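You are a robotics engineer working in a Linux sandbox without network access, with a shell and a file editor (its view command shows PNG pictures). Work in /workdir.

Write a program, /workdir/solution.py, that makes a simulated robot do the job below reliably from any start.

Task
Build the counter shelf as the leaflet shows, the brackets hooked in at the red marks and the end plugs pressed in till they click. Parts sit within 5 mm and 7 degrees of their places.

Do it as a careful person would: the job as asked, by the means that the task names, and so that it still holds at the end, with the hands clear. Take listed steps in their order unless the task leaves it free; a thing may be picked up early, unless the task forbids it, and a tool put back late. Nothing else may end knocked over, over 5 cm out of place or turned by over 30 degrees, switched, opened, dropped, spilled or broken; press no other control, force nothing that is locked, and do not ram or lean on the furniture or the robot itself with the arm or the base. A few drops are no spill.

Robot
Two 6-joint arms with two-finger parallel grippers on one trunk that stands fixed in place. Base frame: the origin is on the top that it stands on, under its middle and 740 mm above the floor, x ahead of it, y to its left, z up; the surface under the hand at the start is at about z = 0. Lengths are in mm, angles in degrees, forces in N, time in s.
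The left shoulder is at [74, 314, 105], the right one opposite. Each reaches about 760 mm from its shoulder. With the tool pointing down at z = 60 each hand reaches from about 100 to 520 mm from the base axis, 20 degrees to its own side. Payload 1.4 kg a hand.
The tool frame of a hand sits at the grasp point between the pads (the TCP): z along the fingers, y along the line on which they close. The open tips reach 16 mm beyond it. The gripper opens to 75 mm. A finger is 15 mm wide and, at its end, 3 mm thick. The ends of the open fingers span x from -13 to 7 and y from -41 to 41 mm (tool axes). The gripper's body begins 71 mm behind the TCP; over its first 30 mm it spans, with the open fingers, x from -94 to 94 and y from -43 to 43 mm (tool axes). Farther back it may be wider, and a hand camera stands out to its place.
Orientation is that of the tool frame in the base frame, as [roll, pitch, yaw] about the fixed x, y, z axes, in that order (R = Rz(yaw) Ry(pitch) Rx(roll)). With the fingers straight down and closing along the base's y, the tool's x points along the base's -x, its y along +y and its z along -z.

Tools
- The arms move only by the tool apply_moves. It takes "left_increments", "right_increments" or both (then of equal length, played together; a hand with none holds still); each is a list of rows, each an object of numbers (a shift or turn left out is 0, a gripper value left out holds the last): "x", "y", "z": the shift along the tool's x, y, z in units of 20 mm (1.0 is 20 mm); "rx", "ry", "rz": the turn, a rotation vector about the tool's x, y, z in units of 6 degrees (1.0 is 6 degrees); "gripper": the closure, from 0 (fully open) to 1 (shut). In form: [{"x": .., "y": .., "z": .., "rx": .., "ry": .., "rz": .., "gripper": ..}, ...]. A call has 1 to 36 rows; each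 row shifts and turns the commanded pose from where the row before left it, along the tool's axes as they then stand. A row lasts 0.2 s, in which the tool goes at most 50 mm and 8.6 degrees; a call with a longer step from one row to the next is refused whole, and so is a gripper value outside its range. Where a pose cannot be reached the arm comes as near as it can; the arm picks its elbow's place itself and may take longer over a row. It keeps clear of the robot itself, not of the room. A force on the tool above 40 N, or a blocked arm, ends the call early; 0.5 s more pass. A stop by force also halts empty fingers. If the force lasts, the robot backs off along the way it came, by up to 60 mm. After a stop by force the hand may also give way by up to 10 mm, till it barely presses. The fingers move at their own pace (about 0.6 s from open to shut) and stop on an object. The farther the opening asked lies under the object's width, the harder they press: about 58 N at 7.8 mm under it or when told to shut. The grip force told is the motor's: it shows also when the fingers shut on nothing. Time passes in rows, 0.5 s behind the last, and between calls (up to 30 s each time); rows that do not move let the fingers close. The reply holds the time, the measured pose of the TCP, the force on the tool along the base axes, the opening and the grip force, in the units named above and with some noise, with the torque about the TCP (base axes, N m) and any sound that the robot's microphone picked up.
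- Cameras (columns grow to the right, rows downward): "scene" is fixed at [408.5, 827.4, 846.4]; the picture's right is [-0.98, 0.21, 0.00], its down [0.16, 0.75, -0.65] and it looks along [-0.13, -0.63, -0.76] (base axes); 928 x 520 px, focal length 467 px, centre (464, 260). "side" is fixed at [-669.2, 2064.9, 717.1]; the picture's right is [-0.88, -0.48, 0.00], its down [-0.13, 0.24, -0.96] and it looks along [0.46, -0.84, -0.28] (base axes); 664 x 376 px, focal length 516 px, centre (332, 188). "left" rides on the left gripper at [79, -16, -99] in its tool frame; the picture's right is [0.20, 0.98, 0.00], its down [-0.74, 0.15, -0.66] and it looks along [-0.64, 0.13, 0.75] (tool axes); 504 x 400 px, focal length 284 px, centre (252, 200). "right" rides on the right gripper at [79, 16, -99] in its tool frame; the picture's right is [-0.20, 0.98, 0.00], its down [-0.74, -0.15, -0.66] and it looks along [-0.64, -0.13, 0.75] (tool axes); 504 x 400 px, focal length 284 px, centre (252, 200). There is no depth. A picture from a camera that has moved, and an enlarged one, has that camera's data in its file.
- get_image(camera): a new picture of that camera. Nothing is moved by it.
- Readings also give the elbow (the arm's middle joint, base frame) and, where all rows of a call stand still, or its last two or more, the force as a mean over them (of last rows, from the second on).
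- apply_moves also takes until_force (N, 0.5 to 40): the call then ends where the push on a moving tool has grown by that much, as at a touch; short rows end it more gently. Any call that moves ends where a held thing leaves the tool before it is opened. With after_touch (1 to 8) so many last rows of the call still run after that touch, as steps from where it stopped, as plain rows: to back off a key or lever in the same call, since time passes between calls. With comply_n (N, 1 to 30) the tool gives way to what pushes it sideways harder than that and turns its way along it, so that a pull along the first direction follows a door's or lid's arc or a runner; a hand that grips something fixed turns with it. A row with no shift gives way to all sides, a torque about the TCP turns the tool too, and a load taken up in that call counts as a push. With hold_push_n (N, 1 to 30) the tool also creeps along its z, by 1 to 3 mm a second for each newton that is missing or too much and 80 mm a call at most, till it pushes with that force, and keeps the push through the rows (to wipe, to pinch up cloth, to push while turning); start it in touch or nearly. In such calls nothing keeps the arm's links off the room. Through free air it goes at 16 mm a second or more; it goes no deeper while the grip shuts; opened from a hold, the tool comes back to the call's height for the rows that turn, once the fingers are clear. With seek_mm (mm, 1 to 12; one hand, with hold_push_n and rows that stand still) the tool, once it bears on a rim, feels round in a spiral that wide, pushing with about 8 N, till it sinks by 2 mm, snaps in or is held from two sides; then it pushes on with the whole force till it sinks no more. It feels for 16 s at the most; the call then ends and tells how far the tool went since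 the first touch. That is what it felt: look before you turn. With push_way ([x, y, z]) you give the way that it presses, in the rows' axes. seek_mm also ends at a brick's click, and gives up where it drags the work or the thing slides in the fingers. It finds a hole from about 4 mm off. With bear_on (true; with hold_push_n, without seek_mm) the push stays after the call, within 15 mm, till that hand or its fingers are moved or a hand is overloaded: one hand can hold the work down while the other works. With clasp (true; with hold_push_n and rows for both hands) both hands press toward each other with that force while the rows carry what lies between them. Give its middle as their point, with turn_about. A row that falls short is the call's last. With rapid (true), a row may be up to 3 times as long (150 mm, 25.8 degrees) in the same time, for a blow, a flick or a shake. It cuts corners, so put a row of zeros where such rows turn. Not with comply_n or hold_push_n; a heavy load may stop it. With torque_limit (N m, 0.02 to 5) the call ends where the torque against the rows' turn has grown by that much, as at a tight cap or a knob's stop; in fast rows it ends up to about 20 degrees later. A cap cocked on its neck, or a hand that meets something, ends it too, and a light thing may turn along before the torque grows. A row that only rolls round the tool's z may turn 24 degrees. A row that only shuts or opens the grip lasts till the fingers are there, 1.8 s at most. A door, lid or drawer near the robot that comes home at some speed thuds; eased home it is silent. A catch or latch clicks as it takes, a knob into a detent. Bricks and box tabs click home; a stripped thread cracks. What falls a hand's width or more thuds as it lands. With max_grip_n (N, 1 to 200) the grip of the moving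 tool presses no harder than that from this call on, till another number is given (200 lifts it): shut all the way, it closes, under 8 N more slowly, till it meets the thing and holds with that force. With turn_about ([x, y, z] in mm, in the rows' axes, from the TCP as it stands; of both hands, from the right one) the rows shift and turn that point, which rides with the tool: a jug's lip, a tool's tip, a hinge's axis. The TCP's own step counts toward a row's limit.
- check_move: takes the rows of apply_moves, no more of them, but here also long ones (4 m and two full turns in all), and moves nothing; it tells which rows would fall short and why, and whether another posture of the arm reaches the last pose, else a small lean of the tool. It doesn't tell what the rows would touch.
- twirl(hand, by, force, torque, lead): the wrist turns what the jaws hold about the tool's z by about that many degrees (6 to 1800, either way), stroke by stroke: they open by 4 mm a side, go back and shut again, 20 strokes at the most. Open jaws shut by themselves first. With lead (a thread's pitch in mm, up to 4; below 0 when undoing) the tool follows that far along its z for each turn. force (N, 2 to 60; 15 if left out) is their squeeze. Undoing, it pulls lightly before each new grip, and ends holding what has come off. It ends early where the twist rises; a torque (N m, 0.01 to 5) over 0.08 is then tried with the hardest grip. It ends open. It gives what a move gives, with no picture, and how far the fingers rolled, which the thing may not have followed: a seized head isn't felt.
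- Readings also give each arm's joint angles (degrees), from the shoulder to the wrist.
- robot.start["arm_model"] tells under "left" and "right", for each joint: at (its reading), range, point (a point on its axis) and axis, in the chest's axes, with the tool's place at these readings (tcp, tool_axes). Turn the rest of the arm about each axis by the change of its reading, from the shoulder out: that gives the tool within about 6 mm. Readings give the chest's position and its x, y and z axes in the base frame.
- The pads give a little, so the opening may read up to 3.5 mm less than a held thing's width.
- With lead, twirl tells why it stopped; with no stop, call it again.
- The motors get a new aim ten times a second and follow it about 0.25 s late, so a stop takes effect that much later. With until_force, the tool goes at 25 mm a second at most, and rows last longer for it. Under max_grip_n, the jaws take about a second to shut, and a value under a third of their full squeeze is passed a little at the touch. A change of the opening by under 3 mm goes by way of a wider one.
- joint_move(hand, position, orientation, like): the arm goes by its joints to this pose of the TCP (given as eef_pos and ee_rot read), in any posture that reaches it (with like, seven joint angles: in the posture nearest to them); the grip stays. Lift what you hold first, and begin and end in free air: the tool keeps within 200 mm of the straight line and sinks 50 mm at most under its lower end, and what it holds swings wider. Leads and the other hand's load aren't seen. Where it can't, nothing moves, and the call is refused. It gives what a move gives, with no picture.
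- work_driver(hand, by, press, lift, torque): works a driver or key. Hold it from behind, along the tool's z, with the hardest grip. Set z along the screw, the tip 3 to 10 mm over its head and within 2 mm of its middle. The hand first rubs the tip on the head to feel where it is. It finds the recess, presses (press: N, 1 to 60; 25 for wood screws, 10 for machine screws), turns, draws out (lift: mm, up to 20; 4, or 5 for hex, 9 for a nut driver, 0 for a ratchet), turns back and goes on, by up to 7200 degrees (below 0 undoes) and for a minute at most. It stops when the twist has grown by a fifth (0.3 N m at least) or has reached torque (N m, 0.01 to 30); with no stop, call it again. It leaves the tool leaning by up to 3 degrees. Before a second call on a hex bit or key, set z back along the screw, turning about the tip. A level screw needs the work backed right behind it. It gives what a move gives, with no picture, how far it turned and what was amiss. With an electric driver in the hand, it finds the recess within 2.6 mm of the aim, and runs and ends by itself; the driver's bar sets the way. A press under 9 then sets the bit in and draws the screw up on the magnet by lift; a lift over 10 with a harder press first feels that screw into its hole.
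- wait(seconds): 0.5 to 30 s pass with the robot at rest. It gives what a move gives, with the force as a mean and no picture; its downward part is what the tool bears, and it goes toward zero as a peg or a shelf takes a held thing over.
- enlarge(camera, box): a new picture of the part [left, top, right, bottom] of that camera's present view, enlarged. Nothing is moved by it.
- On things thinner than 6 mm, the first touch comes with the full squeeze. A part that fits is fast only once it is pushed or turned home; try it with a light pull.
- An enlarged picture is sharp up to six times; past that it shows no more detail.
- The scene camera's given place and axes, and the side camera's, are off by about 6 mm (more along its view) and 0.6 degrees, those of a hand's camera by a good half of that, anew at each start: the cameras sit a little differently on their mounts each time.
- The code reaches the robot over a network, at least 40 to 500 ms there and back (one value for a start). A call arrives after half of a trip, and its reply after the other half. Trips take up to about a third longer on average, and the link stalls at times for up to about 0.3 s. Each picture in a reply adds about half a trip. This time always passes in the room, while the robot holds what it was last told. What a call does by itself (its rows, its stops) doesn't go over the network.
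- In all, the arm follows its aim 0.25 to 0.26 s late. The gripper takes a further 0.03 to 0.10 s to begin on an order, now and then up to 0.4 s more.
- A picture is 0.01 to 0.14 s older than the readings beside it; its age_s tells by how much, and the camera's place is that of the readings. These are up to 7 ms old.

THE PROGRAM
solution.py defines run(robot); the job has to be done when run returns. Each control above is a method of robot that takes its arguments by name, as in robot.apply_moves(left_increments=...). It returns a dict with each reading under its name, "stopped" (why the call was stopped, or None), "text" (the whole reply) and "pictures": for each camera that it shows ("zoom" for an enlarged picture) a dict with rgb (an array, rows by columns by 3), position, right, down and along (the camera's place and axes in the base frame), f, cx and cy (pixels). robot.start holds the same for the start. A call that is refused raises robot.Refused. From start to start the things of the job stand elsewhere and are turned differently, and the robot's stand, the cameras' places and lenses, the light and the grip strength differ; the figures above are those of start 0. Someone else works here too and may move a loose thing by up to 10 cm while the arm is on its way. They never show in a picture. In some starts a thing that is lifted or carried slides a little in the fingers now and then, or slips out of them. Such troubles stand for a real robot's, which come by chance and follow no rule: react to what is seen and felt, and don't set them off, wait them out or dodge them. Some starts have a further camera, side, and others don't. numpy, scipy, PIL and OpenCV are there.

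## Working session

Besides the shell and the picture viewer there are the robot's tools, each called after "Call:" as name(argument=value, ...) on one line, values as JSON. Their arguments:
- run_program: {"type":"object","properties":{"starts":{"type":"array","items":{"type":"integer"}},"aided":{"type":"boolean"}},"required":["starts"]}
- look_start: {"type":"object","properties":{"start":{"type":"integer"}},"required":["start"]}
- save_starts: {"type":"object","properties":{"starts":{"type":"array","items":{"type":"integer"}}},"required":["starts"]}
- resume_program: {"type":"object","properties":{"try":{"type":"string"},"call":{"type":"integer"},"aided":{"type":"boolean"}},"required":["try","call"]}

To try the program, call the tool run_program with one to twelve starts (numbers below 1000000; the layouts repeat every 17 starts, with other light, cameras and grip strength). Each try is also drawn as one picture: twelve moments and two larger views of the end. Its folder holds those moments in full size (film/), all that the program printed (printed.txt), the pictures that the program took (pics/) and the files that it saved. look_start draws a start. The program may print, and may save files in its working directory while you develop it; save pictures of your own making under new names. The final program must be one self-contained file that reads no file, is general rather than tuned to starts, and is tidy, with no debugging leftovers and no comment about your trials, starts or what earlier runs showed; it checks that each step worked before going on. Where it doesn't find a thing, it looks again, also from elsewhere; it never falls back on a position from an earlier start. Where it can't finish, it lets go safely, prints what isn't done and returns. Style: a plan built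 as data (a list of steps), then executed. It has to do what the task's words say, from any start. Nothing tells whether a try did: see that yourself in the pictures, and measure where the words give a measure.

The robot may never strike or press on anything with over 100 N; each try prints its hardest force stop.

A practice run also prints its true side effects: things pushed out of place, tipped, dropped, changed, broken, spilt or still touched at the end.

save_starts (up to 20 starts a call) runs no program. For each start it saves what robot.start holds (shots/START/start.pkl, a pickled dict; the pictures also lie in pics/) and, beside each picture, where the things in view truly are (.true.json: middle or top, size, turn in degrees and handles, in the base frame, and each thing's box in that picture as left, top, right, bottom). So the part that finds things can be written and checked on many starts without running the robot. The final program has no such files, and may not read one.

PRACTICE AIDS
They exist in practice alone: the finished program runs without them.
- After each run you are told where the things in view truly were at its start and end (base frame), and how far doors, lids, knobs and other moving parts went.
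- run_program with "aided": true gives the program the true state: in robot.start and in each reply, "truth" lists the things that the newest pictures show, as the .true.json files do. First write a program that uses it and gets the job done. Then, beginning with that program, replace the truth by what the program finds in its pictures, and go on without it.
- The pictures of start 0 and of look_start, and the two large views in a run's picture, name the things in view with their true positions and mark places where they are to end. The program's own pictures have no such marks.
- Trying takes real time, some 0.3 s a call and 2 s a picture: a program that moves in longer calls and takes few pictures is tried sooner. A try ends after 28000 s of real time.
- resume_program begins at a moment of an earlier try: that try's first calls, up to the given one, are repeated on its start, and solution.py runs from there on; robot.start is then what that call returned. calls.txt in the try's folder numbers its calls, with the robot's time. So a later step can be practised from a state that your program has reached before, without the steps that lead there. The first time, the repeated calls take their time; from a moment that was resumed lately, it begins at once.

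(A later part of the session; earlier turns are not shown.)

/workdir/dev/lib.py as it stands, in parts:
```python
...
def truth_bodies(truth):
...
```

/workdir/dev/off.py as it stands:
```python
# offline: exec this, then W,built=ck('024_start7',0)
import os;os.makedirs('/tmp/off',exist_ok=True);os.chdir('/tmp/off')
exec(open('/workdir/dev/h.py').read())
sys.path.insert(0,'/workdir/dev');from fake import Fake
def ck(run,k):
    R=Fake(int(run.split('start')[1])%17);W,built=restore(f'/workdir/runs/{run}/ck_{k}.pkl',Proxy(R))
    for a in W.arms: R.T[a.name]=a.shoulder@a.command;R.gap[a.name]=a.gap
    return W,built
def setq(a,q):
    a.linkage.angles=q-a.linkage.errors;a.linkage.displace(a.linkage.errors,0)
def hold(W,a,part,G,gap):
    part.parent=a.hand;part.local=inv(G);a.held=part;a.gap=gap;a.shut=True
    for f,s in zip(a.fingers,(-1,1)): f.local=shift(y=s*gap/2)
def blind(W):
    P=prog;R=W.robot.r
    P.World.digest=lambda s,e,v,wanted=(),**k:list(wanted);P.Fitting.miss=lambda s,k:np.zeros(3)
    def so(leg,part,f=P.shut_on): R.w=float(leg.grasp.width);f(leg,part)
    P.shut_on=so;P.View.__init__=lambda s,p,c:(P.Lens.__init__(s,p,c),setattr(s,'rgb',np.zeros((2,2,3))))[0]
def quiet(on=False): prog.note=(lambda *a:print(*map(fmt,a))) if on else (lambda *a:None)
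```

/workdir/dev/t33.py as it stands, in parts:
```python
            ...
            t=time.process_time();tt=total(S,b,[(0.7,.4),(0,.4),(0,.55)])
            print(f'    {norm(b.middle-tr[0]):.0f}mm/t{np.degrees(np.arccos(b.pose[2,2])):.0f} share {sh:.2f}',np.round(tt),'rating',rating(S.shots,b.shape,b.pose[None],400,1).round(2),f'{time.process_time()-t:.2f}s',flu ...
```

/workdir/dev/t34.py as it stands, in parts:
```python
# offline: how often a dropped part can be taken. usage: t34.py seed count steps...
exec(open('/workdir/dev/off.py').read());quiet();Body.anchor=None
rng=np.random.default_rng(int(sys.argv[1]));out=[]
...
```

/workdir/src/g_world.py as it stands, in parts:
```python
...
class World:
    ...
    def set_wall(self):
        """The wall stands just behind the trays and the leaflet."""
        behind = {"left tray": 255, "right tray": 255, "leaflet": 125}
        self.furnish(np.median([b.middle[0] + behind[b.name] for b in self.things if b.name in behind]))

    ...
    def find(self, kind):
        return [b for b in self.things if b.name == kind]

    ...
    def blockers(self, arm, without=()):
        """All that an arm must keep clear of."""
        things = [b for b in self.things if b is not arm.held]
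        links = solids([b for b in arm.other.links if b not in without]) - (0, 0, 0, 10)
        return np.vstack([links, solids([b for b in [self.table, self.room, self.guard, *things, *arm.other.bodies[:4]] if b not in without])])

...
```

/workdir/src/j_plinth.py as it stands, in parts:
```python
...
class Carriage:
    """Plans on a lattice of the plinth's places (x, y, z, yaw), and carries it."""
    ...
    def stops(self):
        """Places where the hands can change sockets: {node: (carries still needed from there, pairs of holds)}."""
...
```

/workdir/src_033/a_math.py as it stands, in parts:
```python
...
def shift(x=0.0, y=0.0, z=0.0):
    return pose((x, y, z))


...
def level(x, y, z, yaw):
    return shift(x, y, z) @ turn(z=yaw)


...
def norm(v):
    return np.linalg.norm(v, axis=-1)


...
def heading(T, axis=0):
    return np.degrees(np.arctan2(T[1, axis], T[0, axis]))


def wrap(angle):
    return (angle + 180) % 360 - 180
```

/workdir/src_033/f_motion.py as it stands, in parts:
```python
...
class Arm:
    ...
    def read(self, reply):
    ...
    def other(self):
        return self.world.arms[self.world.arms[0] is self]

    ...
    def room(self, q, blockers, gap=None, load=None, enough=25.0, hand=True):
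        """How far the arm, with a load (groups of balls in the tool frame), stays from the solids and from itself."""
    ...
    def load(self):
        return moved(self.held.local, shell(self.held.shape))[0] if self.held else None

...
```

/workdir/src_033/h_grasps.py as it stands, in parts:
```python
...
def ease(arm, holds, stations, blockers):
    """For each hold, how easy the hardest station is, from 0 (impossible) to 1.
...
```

Call:
run_program(starts=[119,120,121,122,124,125,130,132,134])

```text
start 119: the program ran to its end; ended at 1574 s after 1171 calls; force stops 0; side effects: none; picture: runs/033_start119/film.png
truly, at the start (base frame, mm): shelf plinth middle [273.0, 176.0, 35.0], turned -91.0 degrees; slotted upright middle [381.0, 430.0, 28.0], turned -90.0 degrees; hook bracket middle [313.0, 483.0, 35.0], turned -90.0 degrees; hook bracket middle [468.0, 483.0, 35.0], turned -90.0 degrees; shelf board middle [381.0, 589.0, 56.0], turned -180.0 degrees; front rail middle [344.0, 556.0, 14.0], turned -177.0 degrees; slotted upright middle [378.0, -95.0, 28.0], turned -89.0 degrees; hook bracket middle [310.0, -148.0, 35.0], turned -89.0 degrees; hook bracket middle [465.0, -147.0, 35.0], turned -89.0 degrees; shelf board middle [377.0, -254.0, 56.0], turned 0.0 degrees; front rail middle [399.0, -197.0, 24.0], turned 1.0 degrees; end plug middle [115.0, 515.0, 12.0], turned -132.0 degrees; end plug middle [81.0, -97.0, 12.0], turned 3.0 degrees; shelf parts tray middle [379.0, -173.0, 21.0], turned -89.0 degrees; shelf parts tray middle [381.0, 508.0, 21.0], turned -90.0 degrees; teal t-shirt middle [161.0, -569.0, 44.0], its own corners (two of the hem, then the upper outer ends) [[173.0, -638.0, 1.0], [169.0, -428.0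, 9.0], [222.0, -515.0, 1.0], [212.0, -554.0, 1.0]], the middle of its top edge [234.0, -499.0, 1.0], 14% lying open
truly, at the end (base frame, mm): shelf plinth middle [323.0, 121.0, 35.0], turned -92.0 degrees; slotted upright middle [379.0, 239.0, 158.0], turned -92.0 degrees; hook bracket middle [321.0, 241.0, 98.0], turned -92.0 degrees; hook bracket middle [320.0, 240.0, 226.0], turned -91.0 degrees; shelf board middle [316.0, 122.0, 248.0], turned -92.0 degrees; front rail middle [279.0, 124.0, 260.0], turned 89.0 degrees; slotted upright middle [373.0, -1.0, 158.0], turned -92.0 degrees; hook bracket middle [313.0, 1.0, 226.0], turned -92.0 degrees; hook bracket middle [315.0, 1.0, 98.0], turned -92.0 degrees; shelf board middle [315.0, 121.0, 119.0], turned -92.0 degrees; front rail middle [277.0, 122.0, 132.0], turned 88.0 degrees; end plug middle [377.0, 239.0, 300.0], turned 88.0 degrees; end plug middle [371.0, 0.0, 300.0], turned -92.0 degrees; teal t-shirt middle [161.0, -569.0, 44.0], its own corners (two of the hem, then the upper outer ends) [[173.0, -638.0, 1.0], [169.0, -428.0, 9.0], [222.0, -515.0, 1.0], [212.0, -554.0, 1.0]], the middle of its top edge [234.0, -499.0, 1.0], 14% lying open; shelf parts tray middle [381.0, 508.0, 21.0], turned -90.0 degrees
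The shelf is built.

start 120: the program ran to its end; ended at 2129 s after 1584 calls; force stops 0; side effects: none; picture: runs/033_start120/film.png
truly, at the start (base frame, mm): shelf plinth middle [221.0, 68.0, 35.0], turned 95.0 degrees; slotted upright middle [381.0, 330.0, 28.0], turned -90.0 degrees; hook bracket middle [313.0, 383.0, 35.0], turned -90.0 degrees; hook bracket middle [576.0, 446.0, 7.0], turned -23.0 degrees; shelf board middle [381.0, 490.0, 56.0], turned 180.0 degrees; front rail middle [401.0, 433.0, 24.0], turned 0.0 degrees; slotted upright middle [381.0, -190.0, 28.0], turned -90.0 degrees; hook bracket middle [313.0, -243.0, 35.0], turned -90.0 degrees; hook bracket middle [468.0, -243.0, 35.0], turned -90.0 degrees; shelf board middle [381.0, -350.0, 56.0], turned 0.0 degrees; front rail middle [401.0, -293.0, 24.0], turned 0.0 degrees; end plug middle [384.0, 586.0, 12.0], turned -165.0 degrees; end plug middle [376.0, -422.0, 12.0], turned 41.0 degrees; shelf parts tray middle [381.0, -268.0, 21.0], turned -90.0 degrees; shelf parts tray middle [381.0, 408.0, 21.0], turned -90.0 degrees; counter shelf leaflet middle [510.0, 72.0, 133.0], turned -90.0 degrees
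truly, at the end (base frame, mm): shelf plinth middle [319.0, 24.0, 35.0], turned -90.0 degrees; slotted upright middle [373.0, 144.0, 158.0], turned -90.0 degrees; hook bracket middle [316.0, 145.0, 98.0], turned -90.0 degrees; hook bracket middle [313.0, -95.0, 226.0], turned -90.0 degrees; shelf board middle [313.0, 21.0, 119.0], turned -90.0 degrees; front rail middle [274.0, 22.0, 132.0], turned -90.0 degrees; slotted upright middle [372.0, -96.0, 158.0], turned -90.0 degrees; hook bracket middle [315.0, -97.0, 98.0], turned -90.0 degrees; hook bracket middle [314.0, 143.0, 226.0], turned -90.0 degrees; shelf board middle [311.0, 23.0, 247.0], turned -90.0 degrees; front rail middle [272.0, 24.0, 260.0], turned 90.0 degrees; end plug middle [371.0, 144.0, 302.0], turned 90.0 degrees; end plug middle [371.0, -96.0, 300.0], turned 89.0 degrees; shelf parts tray middle [381.0, 408.0, 21.0], turned -90.0 degrees; shelf parts tray middle [381.0, -267.0, 21.0], turned -90.0 degrees; teal t-shirt middle [161.0, -669.0, 44.0], its own corners (two of the hem, then the upper outer ends) [[173.0, -738.0, 1.0], [169.0, -528.0, 9.0], [222.0, -615.0, 1.0], [212.0, -654.0, 1.0]], the middle of its top edge [234.0, -599.0, 1.0], 14% lying open
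truly, parts that move: door lever turns from 0 (shut) to 40 (open) degrees: -0 at the start, -0 to -0 on the way, -0 at the end
The shelf is built.

start 121: the program ran to its end; ended at 1657 s after 1137 calls; force stops 0; side effects: none; picture: runs/033_start121/film.png
truly, at the start (base frame, mm): shelf plinth middle [241.0, 71.0, 35.0], turned -70.0 degrees; slotted upright middle [381.0, 330.0, 28.0], turned -90.0 degrees; hook bracket middle [313.0, 383.0, 35.0], turned -90.0 degrees; hook bracket middle [468.0, 383.0, 35.0], turned -90.0 degrees; shelf board middle [381.0, 490.0, 56.0], turned -180.0 degrees; front rail middle [401.0, 433.0, 24.0], turned 0.0 degrees; slotted upright middle [381.0, -190.0, 28.0], turned -90.0 degrees; hook bracket middle [303.0, -238.0, 33.0], turned 74.0 degrees; hook bracket middle [484.0, -243.0, 21.0], turned 90.0 degrees; shelf board middle [381.0, -350.0, 56.0], turned 0.0 degrees; front rail middle [401.0, -293.0, 24.0], turned 0.0 degrees; end plug middle [297.0, 581.0, 12.0], turned 74.0 degrees; end plug middle [104.0, -189.0, 12.0], turned -43.0 degrees; shelf parts tray middle [381.0, -268.0, 21.0], turned -90.0 degrees; shelf parts tray middle [381.0, 408.0, 21.0], turned -90.0 degrees; counter shelf leaflet middle [511.0, 70.0, 133.0], turned -90.0 degrees
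truly, at the end (base frame, mm): shelf plinth middle [315.0, 22.0, 35.0], turned -90.0 degrees; slotted upright middle [369.0, 142.0, 158.0], turned -90.0 degrees; hook bracket middle [311.0, 143.0, 98.0], turned -90.0 degrees; hook bracket middle [310.0, -97.0, 98.0], turned -90.0 degrees; shelf board middle [308.0, 22.0, 248.0], turned -90.0 degrees; front rail middle [269.0, 23.0, 260.0], turned -91.0 degrees; slotted upright middle [368.0, -98.0, 158.0], turned -90.0 degrees; hook bracket middle [308.0, -97.0, 226.0], turned -90.0 degrees; hook bracket middle [309.0, 141.0, 226.0], turned -90.0 degrees; shelf board middle [307.0, 21.0, 119.0], turned -90.0 degrees; front rail middle [268.0, 20.0, 132.0], turned 90.0 degrees; end plug middle [367.0, 142.0, 302.0], turned 90.0 degrees; end plug middle [366.0, -98.0, 300.0], turned -89.0 degrees; shelf parts tray middle [381.0, 411.0, 21.0], turned -90.0 degrees; shelf parts tray middle [381.0, -268.0, 21.0], turned -90.0 degrees; teal t-shirt middle [161.0, -669.0, 44.0], its own corners (two of the hem, then the upper outer ends) [[173.0, -738.0, 1.0], [169.0, -528.0, 9.0], [222.0, -615.0, 1.0], [212.0, -654.0, 1.0]], the middle of its top edge [234.0, -599.0, 1.0], 14% lying open
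The shelf is built.

start 122: the program ran to its end; ended at 1385 s after 964 calls; force stops 0; side effects: none; picture: runs/033_start122/film.png
truly, at the start (base frame, mm): shelf plinth middle [303.0, 22.0, 35.0], turned -93.0 degrees; slotted upright middle [381.0, 280.0, 28.0], turned -90.0 degrees; hook bracket middle [313.0, 333.0, 35.0], turned -90.0 degrees; hook bracket middle [468.0, 333.0, 35.0], turned -90.0 degrees; shelf board middle [381.0, 440.0, 56.0], turned -180.0 degrees; front rail middle [401.0, 383.0, 24.0], turned 0.0 degrees; slotted upright middle [386.0, -245.0, 28.0], turned -92.0 degrees; hook bracket middle [316.0, -296.0, 35.0], turned -92.0 degrees; hook bracket middle [449.0, -288.0, 32.0], turned 82.0 degrees; shelf board middle [380.0, -405.0, 56.0], turned -2.0 degrees; front rail middle [354.0, -467.0, 6.0], turned 171.0 degrees; end plug middle [246.0, 387.0, 20.0], turned -90.0 degrees; end plug middle [276.0, -335.0, 20.0], turned -22.0 degrees; shelf parts tray middle [383.0, -323.0, 21.0], turned -92.0 degrees; shelf parts tray middle [381.0, 358.0, 21.0], turned -90.0 degrees; counter shelf leaflet middle [511.0, 20.0, 133.0], turned -90.0 degrees
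truly, at the end (base frame, mm): shelf plinth middle [325.0, -4.0, 35.0], turned -91.0 degrees; slotted upright middle [381.0, 115.0, 158.0], turned -91.0 degrees; hook bracket middle [323.0, 117.0, 98.0], turned -91.0 degrees; hook bracket middle [321.0, 117.0, 226.0], turned -91.0 degrees; shelf board middle [317.0, -5.0, 247.0], turned -91.0 degrees; front rail middle [279.0, -2.0, 132.0], turned -91.0 degrees; slotted upright middle [376.0, -125.0, 158.0], turned -91.0 degrees; hook bracket middle [318.0, -124.0, 98.0], turned -91.0 degrees; hook bracket middle [316.0, -124.0, 226.0], turned -91.0 degrees; shelf board middle [318.0, -3.0, 119.0], turned -91.0 degrees; front rail middle [278.0, -5.0, 260.0], turned 89.0 degrees; end plug middle [379.0, 115.0, 300.0], turned -91.0 degrees; end plug middle [374.0, -125.0, 300.0], turned 89.0 degrees; shelf parts tray middle [381.0, 358.0, 21.0], turned -90.0 degrees; shelf parts tray middle [383.0, -323.0, 21.0], turned -92.0 degrees
The shelf is built.

start 124: the program ran to its end; ended at 2305 s after 1609 calls; force stops 0; side effects: none; picture: runs/033_start124/film.png
truly, at the start (base frame, mm): shelf plinth middle [250.0, 97.0, 35.0], turned 79.0 degrees; slotted upright middle [382.0, 336.0, 28.0], turned -92.0 degrees; hook bracket middle [315.0, 391.0, 35.0], turned -92.0 degrees; hook bracket middle [581.0, 406.0, 13.0], turned -177.0 degrees; shelf board middle [387.0, 495.0, 56.0], turned 178.0 degrees; front rail middle [405.0, 438.0, 24.0], turned -2.0 degrees; slotted upright middle [381.0, -190.0, 28.0], turned -90.0 degrees; hook bracket middle [313.0, -243.0, 35.0], turned -90.0 degrees; hook bracket middle [586.0, -236.0, 7.0], turned 7.0 degrees; shelf board middle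 [381.0, -350.0, 56.0], turned 0.0 degrees; front rail middle [401.0, -293.0, 24.0], turned 0.0 degrees; end plug middle [250.0, 447.0, 20.0], turned -92.0 degrees; end plug middle [353.0, -413.0, 12.0], turned 166.0 degrees; shelf parts tray middle [381.0, -268.0, 21.0], turned -90.0 degrees; shelf parts tray middle [384.0, 414.0, 21.0], turned -92.0 degrees; counter shelf leaflet middle [511.0, 70.0, 133.0], turned -90.0 degrees
truly, at the end (base frame, mm): shelf plinth middle [323.0, 25.0, 35.0], turned -90.0 degrees; slotted upright middle [376.0, 145.0, 158.0], turned -90.0 degrees; hook bracket middle [318.0, 145.0, 98.0], turned -90.0 degrees; hook bracket middle [317.0, 144.0, 226.0], turned -90.0 degrees; shelf board middle [318.0, 24.0, 120.0], turned -90.0 degrees; front rail middle [276.0, 26.0, 260.0], turned -90.0 degrees; slotted upright middle [377.0, -95.0, 158.0], turned -90.0 degrees; hook bracket middle [319.0, -95.0, 98.0], turned -90.0 degrees; hook bracket middle [318.0, -95.0, 226.0], turned -90.0 degrees; shelf board middle [315.0, 26.0, 247.0], turned -90.0 degrees; front rail middle [279.0, 24.0, 132.0], turned 90.0 degrees; end plug middle [374.0, 145.0, 300.0], turned -89.0 degrees; end plug middle [418.0, -148.0, 25.0], turned -90.0 degrees; shelf parts tray middle [384.0, 414.0, 21.0], turned -92.0 degrees; shelf parts tray middle [381.0, -268.0, 21.0], turned -90.0 degrees
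truly, parts that move: door lever turns from 0 (shut) to 40 (open) degrees: -0 at the start, -0 to -0 on the way, -0 at the end

start 125: the program ran to its end; ended at 2300 s after 1151 calls; force stops 0; side effects: none; picture: runs/033_start125/film.png
truly, at the start (base frame, mm): shelf plinth middle [273.0, 39.0, 35.0], turned 102.0 degrees; slotted upright middle [381.0, 330.0, 28.0], turned -90.0 degrees; hook bracket middle [313.0, 383.0, 35.0], turned -90.0 degrees; hook bracket middle [603.0, 403.0, 7.0], turned 4.0 degrees; shelf board middle [381.0, 490.0, 56.0], turned 180.0 degrees; front rail middle [401.0, 433.0, 24.0], turned 0.0 degrees; slotted upright middle [381.0, -190.0, 28.0], turned -90.0 degrees; hook bracket middle [313.0, -243.0, 35.0], turned -90.0 degrees; hook bracket middle [468.0, -243.0, 35.0], turned -90.0 degrees; shelf board middle [381.0, -350.0, 56.0], turned 0.0 degrees; front rail middle [467.0, -417.0, 6.0], turned -173.0 degrees; end plug middle [322.0, 540.0, 12.0], turned 69.0 degrees; end plug middle [264.0, -310.0, 20.0], turned 142.0 degrees; shelf parts tray middle [381.0, -268.0, 21.0], turned -90.0 degrees; shelf parts tray middle [381.0, 408.0, 21.0], turned -90.0 degrees; counter shelf leaflet middle [508.0, 73.0, 133.0], turned -90.0 degrees
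truly, at the end (base frame, mm): shelf plinth middle [318.0, 25.0, 35.0], turned -91.0 degrees; slotted upright middle [374.0, 144.0, 158.0], turned -91.0 degrees; hook bracket middle [316.0, 145.0, 98.0], turned -91.0 degrees; hook bracket middle [325.0, 143.0, 135.0], turned 179.0 degrees; shelf board middle [310.0, 25.0, 119.0], turned -91.0 degrees; front rail middle [271.0, 25.0, 132.0], turned -91.0 degrees; slotted upright middle [370.0, -96.0, 158.0], turned -91.0 degrees; hook bracket middle [312.0, -96.0, 98.0], turned -91.0 degrees; hook bracket middle [314.0, 145.0, 226.0], turned -91.0 degrees; shelf board middle [381.0, -350.0, 56.0], turned 0.0 degrees; front rail middle [467.0, -417.0, 6.0], turned -173.0 degrees; end plug middle [322.0, 540.0, 12.0], turned 69.0 degrees; end plug middle [264.0, -310.0, 20.0], turned 142.0 degrees; counter shelf leaflet middle [508.0, 73.0, 133.0], turned -90.0 degrees; shelf parts tray middle [381.0, -268.0, 21.0], turned -90.0 degrees; shelf parts tray middle [381.0, 409.0, 21.0], turned -90.0 degrees

start 130: the program ran to its end; ended at 2303 s after 1927 calls; force stops 0; side effects: cs bracket is still touched; picture: runs/033_start130/film.png
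truly, at the start (base frame, mm): shelf plinth middle [239.0, 8.0, 35.0], turned 64.0 degrees; slotted upright middle [381.0, 280.0, 28.0], turned -90.0 degrees; hook bracket middle [313.0, 333.0, 35.0], turned -90.0 degrees; hook bracket middle [468.0, 333.0, 35.0], turned -90.0 degrees; shelf board middle [381.0, 440.0, 56.0], turned -180.0 degrees; front rail middle [441.0, 489.0, 6.0], turned 178.0 degrees; slotted upright middle [374.0, -272.0, 28.0], turned -96.0 degrees; hook bracket middle [301.0, -317.0, 35.0], turned -96.0 degrees; hook bracket middle [455.0, -334.0, 35.0], turned -96.0 degrees; shelf board middle [357.0, -430.0, 56.0], turned -6.0 degrees; front rail middle [421.0, -410.0, 19.0], turned 172.0 degrees; end plug middle [291.0, 552.0, 12.0], turned -94.0 degrees; shelf parts tray middle [381.0, 358.0, 21.0], turned -90.0 degrees; shelf parts tray middle [366.0, -349.0, 21.0], turned -96.0 degrees; counter shelf leaflet middle [518.0, 7.0, 133.0], turned -88.0 degrees
truly, at the end (base frame, mm): shelf plinth middle [324.0, 1.0, 35.0], turned -89.0 degrees; slotted upright middle [376.0, 122.0, 158.0], turned -89.0 degrees; hook bracket middle [313.0, 333.0, 35.0], turned -90.0 degrees; hook bracket middle [318.0, 122.0, 98.0], turned -89.0 degrees; shelf board middle [381.0, 439.0, 56.0], turned 180.0 degrees; front rail middle [441.0, 489.0, 6.0], turned 178.0 degrees; slotted upright middle [382.0, -118.0, 158.0], turned 91.0 degrees; hook bracket middle [306.0, -120.0, 103.0], turned -89.0 degrees; hook bracket middle [459.0, -340.0, 35.0], turned -96.0 degrees; shelf board middle [361.0, -437.0, 56.0], turned -6.0 degrees; front rail middle [425.0, -416.0, 19.0], turned 173.0 degrees; end plug middle [291.0, 552.0, 12.0], turned -94.0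 degrees; end plug middle [269.0, -364.0, 20.0], turned -85.0 degrees; counter shelf leaflet middle [518.0, 7.0, 133.0], turned -88.0 degrees; shelf parts tray middle [369.0, -356.0, 21.0], turned -96.0 degrees; shelf parts tray middle [381.0, 358.0, 21.0], turned -90.0 degrees

start 132: the program ran to its end; ended at 1742 s after 1092 calls; force stops 0; side effects: none; picture: runs/033_start132/film.png
truly, at the start (base frame, mm): shelf plinth middle [232.0, -39.0, 35.0], turned 112.0 degrees; slotted upright middle [387.0, 232.0, 28.0], turned -89.0 degrees; hook bracket middle [318.0, 283.0, 35.0], turned -89.0 degrees; hook bracket middle [473.0, 287.0, 35.0], turned -89.0 degrees; shelf board middle [383.0, 391.0, 56.0], turned -179.0 degrees; front rail middle [405.0, 335.0, 24.0], turned 1.0 degrees; slotted upright middle [381.0, -290.0, 28.0], turned -90.0 degrees; hook bracket middle [313.0, -343.0, 35.0], turned -90.0 degrees; hook bracket middle [468.0, -343.0, 35.0], turned -90.0 degrees; shelf board middle [381.0, -450.0, 56.0], turned 0.0 degrees; front rail middle [229.0, -377.0, 23.0], turned -177.0 degrees; end plug middle [144.0, 246.0, 12.0], turned -40.0 degrees; end plug middle [204.0, -517.0, 12.0], turned -24.0 degrees; shelf parts tray middle [385.0, 310.0, 21.0], turned -89.0 degrees; shelf parts tray middle [381.0, -368.0, 21.0], turned -90.0 degrees; counter shelf leaflet middle [511.0, -30.0, 133.0], turned -90.0 degrees
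truly, at the end (base frame, mm): shelf plinth middle [323.0, -2.0, 35.0], turned -90.0 degrees; slotted upright middle [377.0, 118.0, 158.0], turned -90.0 degrees; hook bracket middle [319.0, 119.0, 98.0], turned -90.0 degrees; hook bracket middle [317.0, 118.0, 226.0], turned -90.0 degrees; shelf board middle [316.0, -1.0, 119.0], turned -90.0 degrees; front rail middle [278.0, -1.0, 132.0], turned -90.0 degrees; slotted upright middle [377.0, -122.0, 158.0], turned -90.0 degrees; hook bracket middle [319.0, -122.0, 98.0], turned -90.0 degrees; hook bracket middle [317.0, -122.0, 226.0], turned -90.0 degrees; shelf board middle [316.0, -2.0, 248.0], turned -90.0 degrees; front rail middle [278.0, -2.0, 260.0], turned 90.0 degrees; end plug middle [375.0, -122.0, 302.0], turned -90.0 degrees; end plug middle [375.0, 118.0, 300.0], turned 90.0 degrees; shelf parts tray middle [381.0, -368.0, 21.0], turned -90.0 degrees; shelf parts tray middle [385.0, 310.0, 21.0], turned -89.0 degrees
truly, parts that move: door lever turns from 0 (shut) to 40 (open) degrees: -0 at the start, -0 to -0 on the way, -0 at the end
The shelf is built.

start 134: the program ran to its end; ended at 389 s after 200 calls; force stops 0; side effects: none; picture: runs/033_start134/film.png
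truly, at the start (base frame, mm): shelf plinth middle [190.0, -20.0, 35.0], turned 75.0 degrees; slotted upright middle [331.0, 230.0, 28.0], turned -90.0 degrees; hook bracket middle [263.0, 283.0, 35.0], turned -90.0 degrees; hook bracket middle [418.0, 283.0, 35.0], turned -90.0 degrees; shelf board middle [331.0, 390.0, 56.0], turned -180.0 degrees; front rail middle [342.0, 485.0, 6.0], turned 153.0 degrees; slotted upright middle [331.0, -292.0, 28.0], turned -90.0 degrees; hook bracket middle [262.0, -346.0, 35.0], turned -91.0 degrees; hook bracket middle [417.0, -348.0, 35.0], turned -90.0 degrees; shelf board middle [327.0, -453.0, 56.0], turned 0.0 degrees; front rail middle [350.0, -398.0, 24.0], turned -1.0 degrees; end plug middle [224.0, 343.0, 20.0], turned -37.0 degrees; end plug middle [163.0, -499.0, 12.0], turned 140.0 degrees; shelf parts tray middle [331.0, 308.0, 21.0], turned -90.0 degrees; teal t-shirt middle [111.0, -769.0, 44.0], its own corners (two of the hem, then the upper outer ends) [[123.0, -838.0, 1.0], [119.0, -628.0, 9.0], [172.0, -715.0, 1.0], [162.0, -754.0, 1.0]], the middle of its top edge [184.0, -699.0, 1.0], 14% lying open; shelf parts tray middle [330.0, -372.0, 21.0], turned -90.0 degrees
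truly, at the end (base frame, mm): shelf plinth middle [157.0, -141.0, 35.0], turned -1.0 degrees; slotted upright middle [331.0, 230.0, 28.0], turned -90.0 degrees; hook bracket middle [263.0, 283.0, 35.0], turned -90.0 degrees; hook bracket middle [418.0, 283.0, 35.0], turned -90.0 degrees; shelf board middle [331.0, 390.0, 56.0], turned -180.0 degrees; front rail middle [342.0, 485.0, 6.0], turned 153.0 degrees; slotted upright middle [331.0, -292.0, 28.0], turned -90.0 degrees; hook bracket middle [262.0, -346.0, 35.0], turned -91.0 degrees; hook bracket middle [417.0, -348.0, 35.0], turned -90.0 degrees; shelf board middle [327.0, -453.0, 56.0], turned 0.0 degrees; front rail middle [350.0, -398.0, 24.0], turned -1.0 degrees; end plug middle [224.0, 343.0, 20.0], turned -37.0 degrees; end plug middle [163.0, -499.0, 12.0], turned 140.0 degrees; shelf parts tray middle [330.0, -372.0, 21.0], turned -90.0 degrees; shelf parts tray middle [331.0, 308.0, 21.0], turned -90.0 degrees
Not done: plinth, left upright, right upright, lower left bracket, lower right bracket, lower board, lower rail, upper left bracket, upper right bracket, upper board, upper rail, left plug, right plug.
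```

```bash
cd /workdir; for s in 119 120 121 122 132 124 125 130 134; do echo "== $s $(tail -n1 runs/033_start$s/log.txt | cut -c1-60)"; grep "SURVEY\|COMPARE\|why\|drag\|Error\|STOPPED" runs/033_start$s/log.txt | sed -E "s/, 'go', 'play.*//; s/'fit_part', //; s/'//g; s/; the commanded.*//" | cut -c1-150 | head -24; done
```

```text
== 119  1573 c1171 END cpu 269.20 MB 370
  137 c47 SURVEY rounds 6 missing [] cpu 85.36
  137 c47 COMPARE rig4/0 upr3/2 boa6/0 lef3/2 upr2/1 boa5/2 lea0/0 pli1/1 rai5/0 rai92/3 bra4/2 bra3/2 bra4/0 bra103/155 plu6/1 plu6/3
  810 c560 drag left [0.3 -0.3 -0.9] [502.9 385.2 36.6] [0.3 0.2 -4.0] [-103.9 60.0 0.0]
  843 c575    why Lost [bracket] [fetch]
  886 c601 SURVEY rounds 4 missing [] cpu 32.34
 1136 c816    why Lost [rail] [fetch, take, pick, reach_for]
 1173 c844 SURVEY rounds 4 missing [] cpu 13.18
== 120  2128 c1584 END cpu 306.60 MB 425
  112 c48 SURVEY rounds 5 missing [] cpu 84.58
  112 c48 COMPARE lef3/0 upr3/1 boa4/0 rig1/0 upr2/1 boa2/1 lea6/1 pli1/1 rai2/6 bra3/0 bra2/1 plu2/0 rai3/2 bra3/0 bra3/66 plu4/0
  901 c605 STOPPED apply_moves stopped in row 16 (right hand): the held thing left the tool
  901 c605    why Lost [rail] [fetch, take, pick, glide, play, play, send, call]
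  929 c624 SURVEY rounds 2 missing [] cpu 5.01
 1196 c828    why Failed [] [run]
 1335 c949    why Failed [] [run]
 1701 c1226    why Lost [rail] [fetch, take, hand_over, reach_for]
 1810 c1327    why Lost [plug] [fetch, take, pick, reach_for]
 1826 c1341 SURVEY rounds 2 missing [] cpu 8.49
== 121  1656 c1137 END cpu 194.15 MB 357
  129 c47 SURVEY rounds 5 missing [] cpu 63.38
  129 c47 COMPARE lef3/0 upr4/0 boa3/0 rig4/0 upr5/0 boa5/0 lea4/0 pli4/0 rai5/2 bra5/3 rai8/179 bra4/0 bra4/0 bra6/1 plu5/0 plu6/1
 1226 c793    why Lost [rail] [fetch, take, pick, grip, shut_on]
 1242 c807 SURVEY rounds 2 missing [] cpu 4.63
== 122  1384 c964 END cpu 176.33 MB 359
  113 c50 SURVEY rounds 5 missing [] cpu 64.10
  113 c50 COMPARE rig1/1 upr1/1 boa1/1 lef2/0 upr1/1 boa2/0 lea5/0 pli2/0 rai2/7 bra1/0 bra1/0 bra1/1 plu2/1 plu1/1 rai1/2 bra1/1
 1270 c887    why Lost [plug] [fetch, take, pick, reach_for]
 1296 c902 SURVEY rounds 2 missing [] cpu 7.64
== 132  1741 c1092 END cpu 187.61 MB 326
   95 c40 SURVEY rounds 4 missing [] cpu 37.45
   95 c40 COMPARE lef5/0 upr4/1 boa4/1 rig4/0 upr4/0 boa3/0 lea9/1 pli4/0 rai3/2 rai21/10 bra4/0 bra4/0 bra3/0 bra4/2 plu3/0 plu4/1
  475 c227    why Failed [] [fetch, take, pick, reach_for, approach, go, route]
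  479 c231    why Failed [] [fetch, take, pick, reach_for, approach, go, route]
 1152 c724    why Failed [] [fetch, take, pick, reach_for, approach, go, route]
 1429 c902    why Lost [plug] [fetch, take, pick, reach_for]
 1455 c917 SURVEY rounds 2 missing [] cpu 8.09
== 124  2305 c1609 END cpu 557.51 MB 420
  154 c61 SURVEY rounds 6 missing [] cpu 90.76
  154 c61 COMPARE lef3/0 upr3/2 boa3/0 rig3/0 upr4/1 boa3/0 lea8/1 pli2/0 rai4/0 bra4/0 rai3/2 bra3/0 bra2/1 plu3/2 bra4/65 plu3/1
 1168 c881    why Failed [] [run]
 1452 c1108    why Lost [rail] [fetch, take, hand_over, reach_for]
 1809 c1425    why Lost [plug] [run, reach_for]
 1937 c1473 SURVEY rounds 10 missing [plug] cpu 82.46
 1960 c1477    why Failed [] []
 2064 c1522 SURVEY rounds 10 missing [plug] cpu 70.75
 2086 c1526    why Failed [] []
 2200 c1570 SURVEY rounds 10 missing [plug] cpu 78.74
 2219 c1574    why Failed [] []
 2305 c1609    why TimeoutError [] [<genexpr>, do_step, do_step, complete, complete, look_from_near, shoot, view, call, f]
TimeoutError: cap
TimeoutError: cap
== 125  2300 c1151 END cpu 761.14 MB 417
   82 c38 SURVEY rounds 4 missing [] cpu 50.44
   82 c38 COMPARE lef2/0 upr3/0 boa2/0 rig3/0 upr3/0 boa3/1 lea6/0 pli2/0 rai4/0 rai2/0 bra3/0 bra2/0 bra2/0 plu2/6 bra3/66 plu2/1
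 1178 c778 drag left [0.4 -0.2 -0.9] [605.4 402.4 5.7] [-0.0 0.0 -4.0] [-15.8 2.8 0.0]
 1204 c792    why Lost [bracket] [fetch]
 1220 c806 SURVEY rounds 2 missing [] cpu 8.01
 1305 c854 STOPPED apply_moves stopped in row 1 (left hand): the held thing left the tool
 1305 c854    why Lost [bracket] [fetch, take, hand_over, grip, shut_on, set_gap, call]
 1496 c921 SURVEY rounds 10 missing [bracket] cpu 122.51
 1520 c925    why Failed [] []
 1691 c979 SURVEY rounds 10 missing [bracket] cpu 122.33
 1714 c983    why Failed [] []
 1897 c1033 SURVEY rounds 10 missing [bracket] cpu 140.91
 1924 c1037    why Failed [] []
 2133 c1091 SURVEY rounds 10 missing [bracket] cpu 141.49
 2160 c1095    why Failed [] []
 2208 c1121 SURVEY rounds 4 missing [] cpu 36.66
 2234 c1125    why Lost [bracket] [fetch]
 2300 c1151    why TimeoutError [] [<genexpr>, do_step, do_step, complete, complete, look_from_near, shoot, view, call, f]
TimeoutError: cap
TimeoutError: cap
== 130  2303 c1927 END cpu 464.53 MB 366
  120 c48 SURVEY rounds 5 missing [] cpu 70.46
  120 c48 COMPARE lef2/0 upr2/0 boa2/0 rig3/1 upr2/1 boa3/1 lea5/0 pli2/0 rai4/175 bra3/1 bra2/1 bra193/178 rai2/0 bra2/1 plu2/7 plu3/1
  275 c131 STOPPED apply_moves stopped in row 34 (right hand): the held thing left the tool
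  466 c259    why Lost [upright] [fetch, take, pick, reach_for]
  481 c273 SURVEY rounds 2 missing [] cpu 10.38
  496 c275 drag right [0.2 -0.2 -0.9] [369.8 -299.2 24.1] [0.0 -0.0 -0.0] [35.5 -6.3 0.0]
  519 c289    why Lost [upright] [fetch]
  533 c303 SURVEY rounds 2 missing [] cpu 11.88
  549 c305 drag right [0.2 -0.1 -1.0] [396.3 -301.3 24.2] [0.2 1.7 -3.6] [-10.3 12.3 0.0]
  569 c317    why Lost [upright] [fetch]
  602 c341 SURVEY rounds 3 missing [] cpu 19.91
  615 c343 drag right [0.2 -0.1 -1.0] [395.7 -300.7 23.8] [0.2 2.2 -3.3] [-29.5 20.6 0.0]
  636 c355    why Lost [upright] [fetch]
  650 c369 SURVEY rounds 2 missing [] cpu 10.08
  721 c401    why Lost [upright] [fetch, take, hand_over, reach_for]
  744 c415    why Lost [upright] [fetch, take, hand_over, reach_for]
 1058 c689    why Failed [] [run]
 1152 c800    why Failed [] [run]
 1279 c946    why Failed [] [run]
 1397 c1085    why Failed [] [run]
 1497 c1201    why Failed [] [run]
 1697 c1370    why Failed [] [run]
 1808 c1473    why Failed [] [run]
 1935 c1587    why Failed [] [run]
== 134   388 c200 END cpu 127.59 MB 330
  129 c47 SURVEY rounds 7 missing [] cpu 70.32
  129 c47 COMPARE rig2/0 upr2/0 boa2/0 lef3/0 upr3/0 boa3/0 lea0/0 pli2/1 rai3/1 rai3/0 bra3/1 bra3/0 bra2/0 bra2/1 plu2/4 plu2/0
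  316 c140    why Failed [] [set_plinth, plan]
  318 c144    why Failed [] [set_plinth, plan]
  323 c148    why Failed [] [set_plinth, plan]
  328 c152    why Failed [] [set_plinth, plan]
  333 c156    why Failed [] [set_plinth, plan]
  338 c160    why Failed [] [set_plinth, plan]
  344 c164    why Failed [] [set_plinth, plan]
  349 c168    why Failed [] [set_plinth, plan]
  354 c172    why Failed [] [set_plinth, plan]
  359 c176    why Failed [] [set_plinth, plan]
  365 c180    why Failed [] [set_plinth, plan]
  370 c184    why Failed [] [set_plinth, plan]
  376 c188    why Failed [] [set_plinth, plan]
  381 c192    why Failed [] [set_plinth, plan]
```

```bash
cd /workdir; for s in 119 120 121 122 132 124 125 130 134; do echo $s $(stat -c %y runs/033_start$s/ck_0.pkl | cut -c12-19) $(stat -c %y runs/033_start$s/log.txt | cut -c12-19) $(stat -c %y runs/033_start$s/film.png | cut -c12-19); done; for s in 105 114; do echo $s $(stat -c %y runs/030_start$s/ck_0.pkl | cut -c12-19) $(stat -c %y runs/030_start$s/log.txt | cut -c12-19); done; df -h /workdir | tail -1; du -sh runs
```

```text
119 21:27:03 22:05:55 00:00:00
120 21:27:08 22:18:00 00:00:00
121 21:27:36 22:06:11 00:00:00
122 21:27:38 21:59:34 00:00:00
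132 21:27:34 22:03:54 00:00:00
124 21:27:08 22:22:55 00:00:00
125 21:27:07 22:18:52 00:00:00
130 21:27:54 22:28:22 00:00:00
134 21:27:34 21:38:38 00:00:00
105 17:50:57 18:20:37
114 17:50:25 18:27:20
/dev/vda        252G   20G   62G  24% /
16G	runs
```

```bash
cd /workdir; grep -v "    mv\|  pic\| try \|turns\|pegs\|tally" runs/033_start134/log.txt | sed -n '8,60p' | cut -c1-170; grep "^13[0-9] \|^12[0-9] " runs/033_start134/text.txt | grep -i "short\|refus" | cut -c1-300 | head -5
```

```text
   46 c27 leaflet [469.8 -30.8 132.5] -88.00 0.43 1
  129 c47 SURVEY rounds 7 missing [] cpu 70.32
  129 c47 COMPARE rig2/0 upr2/0 boa2/0 lef3/0 upr3/0 boa3/0 lea0/0 pli2/1 rai3/1 rai3/0 bra3/1 bra3/0 bra2/0 bra2/1 plu2/4 plu2/0
  148 c49 plinth [191.1 -22.1 0.0 75.5] goal [272.0 0.0 0.0 -90.0]
  148 c49 carry to [176.0 -108.0] 15.00 z 30.00 (120.0, [0.0, -0.2, -1.0], 37.0) (-119.0, [-0.2, 0.0, -1.0], 30.7)
  156 c53 pre [-7.0 -8.1 22.8 -2.0 0.5 3.7]
  162 c56 pre [-0.7 0.9 0.7 0.4 0.2 -0.2]
  167 c58 at [0.8 -1.4 -1.1 -0.1 -0.1 0.1]
  168 c59 gap 37.10 37.00
  174 c63 pre [3.1 -17.6 23.1 0.5 -0.7 0.2]
  180 c66 pre [-1.0 -2.0 0.8 -0.3 0.0 0.4]
  185 c68 at [0.1 0.2 0.1 0.2 -0.0 0.1]
  186 c69 gap 30.40 30.70
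  203 c74 carry [-2.6 -10.8 7.7 -2.0 -1.2 -0.9] [2.5 0.2 -7.5]
  203 c74 carry [-3.2 -6.5 4.1 -1.5 0.9 -1.3] [-2.3 0.7 -6.9]
  206 c76 carry [0.8 -6.4 7.0 -1.6 -1.1 -0.3] [3.6 -0.1 -5.9]
  206 c76 carry [1.1 -4.8 3.4 -1.4 -0.1 -0.7] [-2.5 0.9 -8.2]
  210 c78 carry [1.3 -1.5 -4.3 -0.3 0.2 -0.1] [2.9 0.2 -2.0]
  210 c78 carry [1.7 -1.7 -4.5 -0.4 -0.2 -0.3] [-2.1 2.9 -1.7]
  216 c83 back 34.00 [-0.9 12.3 -11.4 3.2 1.9 0.8]
  220 c86 back 34.00 [1.9 7.0 -3.3 1.0 -0.2 0.8]
  234 c94 plinth [175.0 -105.9 0.0 15.1] goal [272.0 0.0 0.0 -90.0]
  234 c94 carry to [158.0 -144.0] 0.00 z 30.00 (-118.0, [-0.3, 0.0, -0.9], 30.7) (120.0, [0.0, 0.5, -0.9], 37.0)
  242 c98 pre [18.5 -0.2 25.7 -0.4 0.1 -0.2]
  247 c101 pre [-0.7 3.1 3.0 -0.0 -0.1 -0.4]
  252 c103 at [-1.1 0.7 -0.2 0.2 0.0 -0.1]
  253 c104 gap 30.40 30.70
  260 c108 pre [2.6 -6.0 30.9 0.2 0.1 0.0]
  265 c111 pre [-1.3 -3.4 0.7 -0.5 0.4 -0.4]
  270 c113 at [0.3 2.7 0.9 0.2 -0.3 0.2]
  273 c115 at [-0.0 1.1 0.1 -0.0 0.2 0.0]
  275 c116 gap 37.10 37.00
  284 c120 carry [0.1 -4.8 6.1 -1.9 0.6 -0.2] [0.0 -1.3 -6.1]
  284 c120 carry [-0.8 -5.3 4.4 -0.0 0.6 -0.8] [-1.1 2.0 -7.2]
  287 c122 carry [0.2 -3.8 5.7 -1.5 0.5 0.4] [0.7 -1.0 -6.4]
  287 c122 carry [-1.7 -2.8 4.0 0.1 0.5 -0.3] [-1.0 2.3 -8.6]
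  291 c124 carry [-0.4 -3.3 -4.9 -0.3 0.3 0.8] [0.6 -0.7 -1.8]
  291 c124 carry [-0.6 0.2 -5.1 -0.0 0.2 0.3] [2.5 4.4 -2.2]
  297 c129 back 34.00 [1.2 6.3 -2.7 2.2 -0.6 0.2]
  301 c132 back 34.00 [1.5 1.6 -5.6 -0.7 0.0 0.3]
  316 c140 plinth [158.3 -143.0 0.0 -1.5] goal [272.0 0.0 0.0 -90.0]
  316 c140 FAILED no way to carry the plinth
  316 c140    why Failed [''] ['set_plinth', 'plan']
  318 c144 ===== plinth 1
  318 c144 plinth [158.3 -143.0 0.0 -1.5] goal [272.0 0.0 0.0 -90.0]
  318 c144 FAILED no way to carry the plinth
  318 c144    why Failed [''] ['set_plinth', 'plan']
  323 c148 ===== plinth 2
  323 c148 plinth [158.3 -143.1 0.0 -1.5] goal [272.0 0.0 0.0 -90.0]
  323 c148 FAILED no way to carry the plinth
  323 c148    why Failed [''] ['set_plinth', 'plan']
  328 c152 ===== plinth 3
  328 c152 plinth [158.3 -143.1 0.0 -1.5] goal [272.0 0.0 0.0 -90.0]
```

```bash
cd /workdir; export OMP_NUM_THREADS=1; cat > /tmp/t.py <<'EOF'
exec(open('/workdir/dev/off.py').read());quiet()
W,built=ck('033_start134',0)
print(len(W.things))
W,built=ck('033_start134',0)
for b in truth_bodies(json.load(open('/workdir/shots/truth15.json'))): W.add(b.name,shift(1.5,0,0)@b.pose,(1,.3))
if not W.find('leaflet'): W.add('leaflet',level(469.8,-30.8,0,-88),(1,1))
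W.set_wall();(p,)=W.find('plinth')
for here_ in ((175,-105.9,0,15.1),(158.3,-143,0,-1.5)):
  p.pose=level(*here_);C=Carriage(W,p);here=C.pairs([p.pose]);print('\nhere',(here>0).sum())
  start=C.now();away=C.places-start;turned=abs(wrap(away[:,3]))
  t=time.process_time();costs,previous=dijkstra(C.graph,False,norm(np.c_[away[:,:3],3*turned]).argmin(),True);print('dij',time.process_time()-t)
  t=time.process_time();C.stops;print('stops',time.process_time()-t)
  for n,(c,pairs) in C.stops.items():
    if turned[n]>120: continue
    nodes=[n]
    while previous[nodes[0]]>=0: nodes.insert(0,previous[nodes[0]])
    path=C.path(nodes);t=time.process_time();ps=path[np.linspace(0,len(path)-1,4+len(path)//8).astype(int)]
    print(C.places[n],c,(pairs>0).sum(),(here*pairs>0).sum(),round(float(C.room[n])),'z',path[:,2,3].max().round(),(C.pairs(ps)>0).sum(),f'{time.process_time()-t:.2f}s')
    if n==C.goal:
        for T in ps:
            easy=[ease(a,C.holds,[(T,0,0)],W.blockers(a,[p,*a.other.bodies])) for a in W.arms]
            print('     ',T[:3,3].round(),round(heading(T)),[int((e>0).sum()) for e in easy],(C.pairs([T])>0).sum(),((here*C.pairs([T]))>0).sum())
EOF
python3 /tmp/t.py
```

```text
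0

here 16
dij 0.06793850200000007
stops 0.45118459700000013
[272.   0.   0. -90.] 0 118 1 9 z 50.0 0 0.05s
      [ 175. -106.    0.] 15 [26, 23] 16 16
      [ 180. -110.   30.] 15 [25, 24] 91 11
      [ 184. -131.   30.] 7 [23, 25] 92 9
      [ 189. -152.   30.] 0 [25, 26] 108 5
      [ 196. -156.   47.] -8 [15, 23] 62 1
      [ 200. -156.   50.] -28 [7, 27] 27 0
      [ 200. -137.   50.] -39 [12, 32] 97 0
      [ 208. -132.   50.] -51 [17, 31] 140 0
      [ 222. -130.   50.] -60 [18, 31] 146 0
      [224. -93.  50.] -60 [19, 28] 224 0
      [218. -70.  37.] -60 [21, 28] 286 0
      [218. -51.  30.] -67 [20, 27] 236 0
      [218. -20.  30.] -74 [22, 23] 182 2
      [223. -12.  30.] -90 [20, 25] 142 0
      [244. -12.  30.] -90 [20, 22] 120 1
      [264. -12.  30.] -90 [18, 20] 115 0
      [272.   0.   0.] -90 [18, 19] 118 1
[200. -48.   0. -60.] 1 311 3 13 z 50.0 0 0.04s
[194. -12.   0. -60.] 1 275 3 20 z 50.0 0 0.05s
[146.  48.   0. -60.] 1 125 0 6 z 50.0 0 0.05s
[176.  36.   0. -45.] 1 186 3 15 z 50.0 0 0.05s
[164.  48.   0. -45.] 1 18 3 15 z 50.0 0 0.05s
[152.  84.   0. -30.] 10 0 0 10 z 50.0 0 0.06s
[152. 108.   0. -15.] 10 0 0 6 z 50.0 0 0.04s

here 12
dij 0.06534593000000033
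stops 0.42927029999999977
[272.   0.   0. -90.] 0 118 2 9 z 50.0 0 0.05s
      [ 158. -143.    0.] -2 [16, 18] 12 12
      [ 159. -152.   30.] 0 [21, 22] 68 6
      [ 178. -156.   30.] 0 [24, 25] 82 3
      [ 193. -156.   31.] -3 [21, 27] 90 1
      [ 200. -156.   50.] -13 [12, 22] 47 0
      [ 200. -154.   50.] -34 [7, 30] 38 0
      [ 202. -132.   50.] -44 [14, 32] 141 0
      [ 213. -132.   50.] -53 [16, 31] 152 0
      [ 224. -123.   50.] -60 [18, 31] 179 0
      [224. -81.  50.] -60 [20, 28] 195 0
      [218. -68.  33.] -60 [21, 28] 286 0
      [218. -39.  30.] -68 [20, 25] 235 0
      [218. -16.  30.] -76 [23, 23] 181 2
      [226. -12.  30.] -90 [20, 25] 129 1
      [244. -12.  30.] -90 [20, 22] 120 2
      [264. -12.  30.] -90 [18, 20] 115 0
      [272.   0.   0.] -90 [18, 19] 118 2
[ 188.  -48.    0. -120.] 1 210 1 20 z 50.0 0 0.05s
[ 176.  -12.    0. -120.] 1 209 1 20 z 50.0 0 0.05s
[200. -48.   0. -60.] 1 311 4 13 z 50.0 0 0.05s
[194. -12.   0. -60.] 1 275 4 20 z 50.0 0 0.05s
[146.  48.   0. -60.] 1 125 0 6 z 50.0 0 0.06s
[176.  36.   0. -45.] 1 186 4 15 z 50.0 0 0.05s
[164.  48.   0. -45.] 1 18 4 15 z 50.0 0 0.05s
[152.  84.   0. -30.] 10 0 0 10 z 50.0 0 0.06s
```

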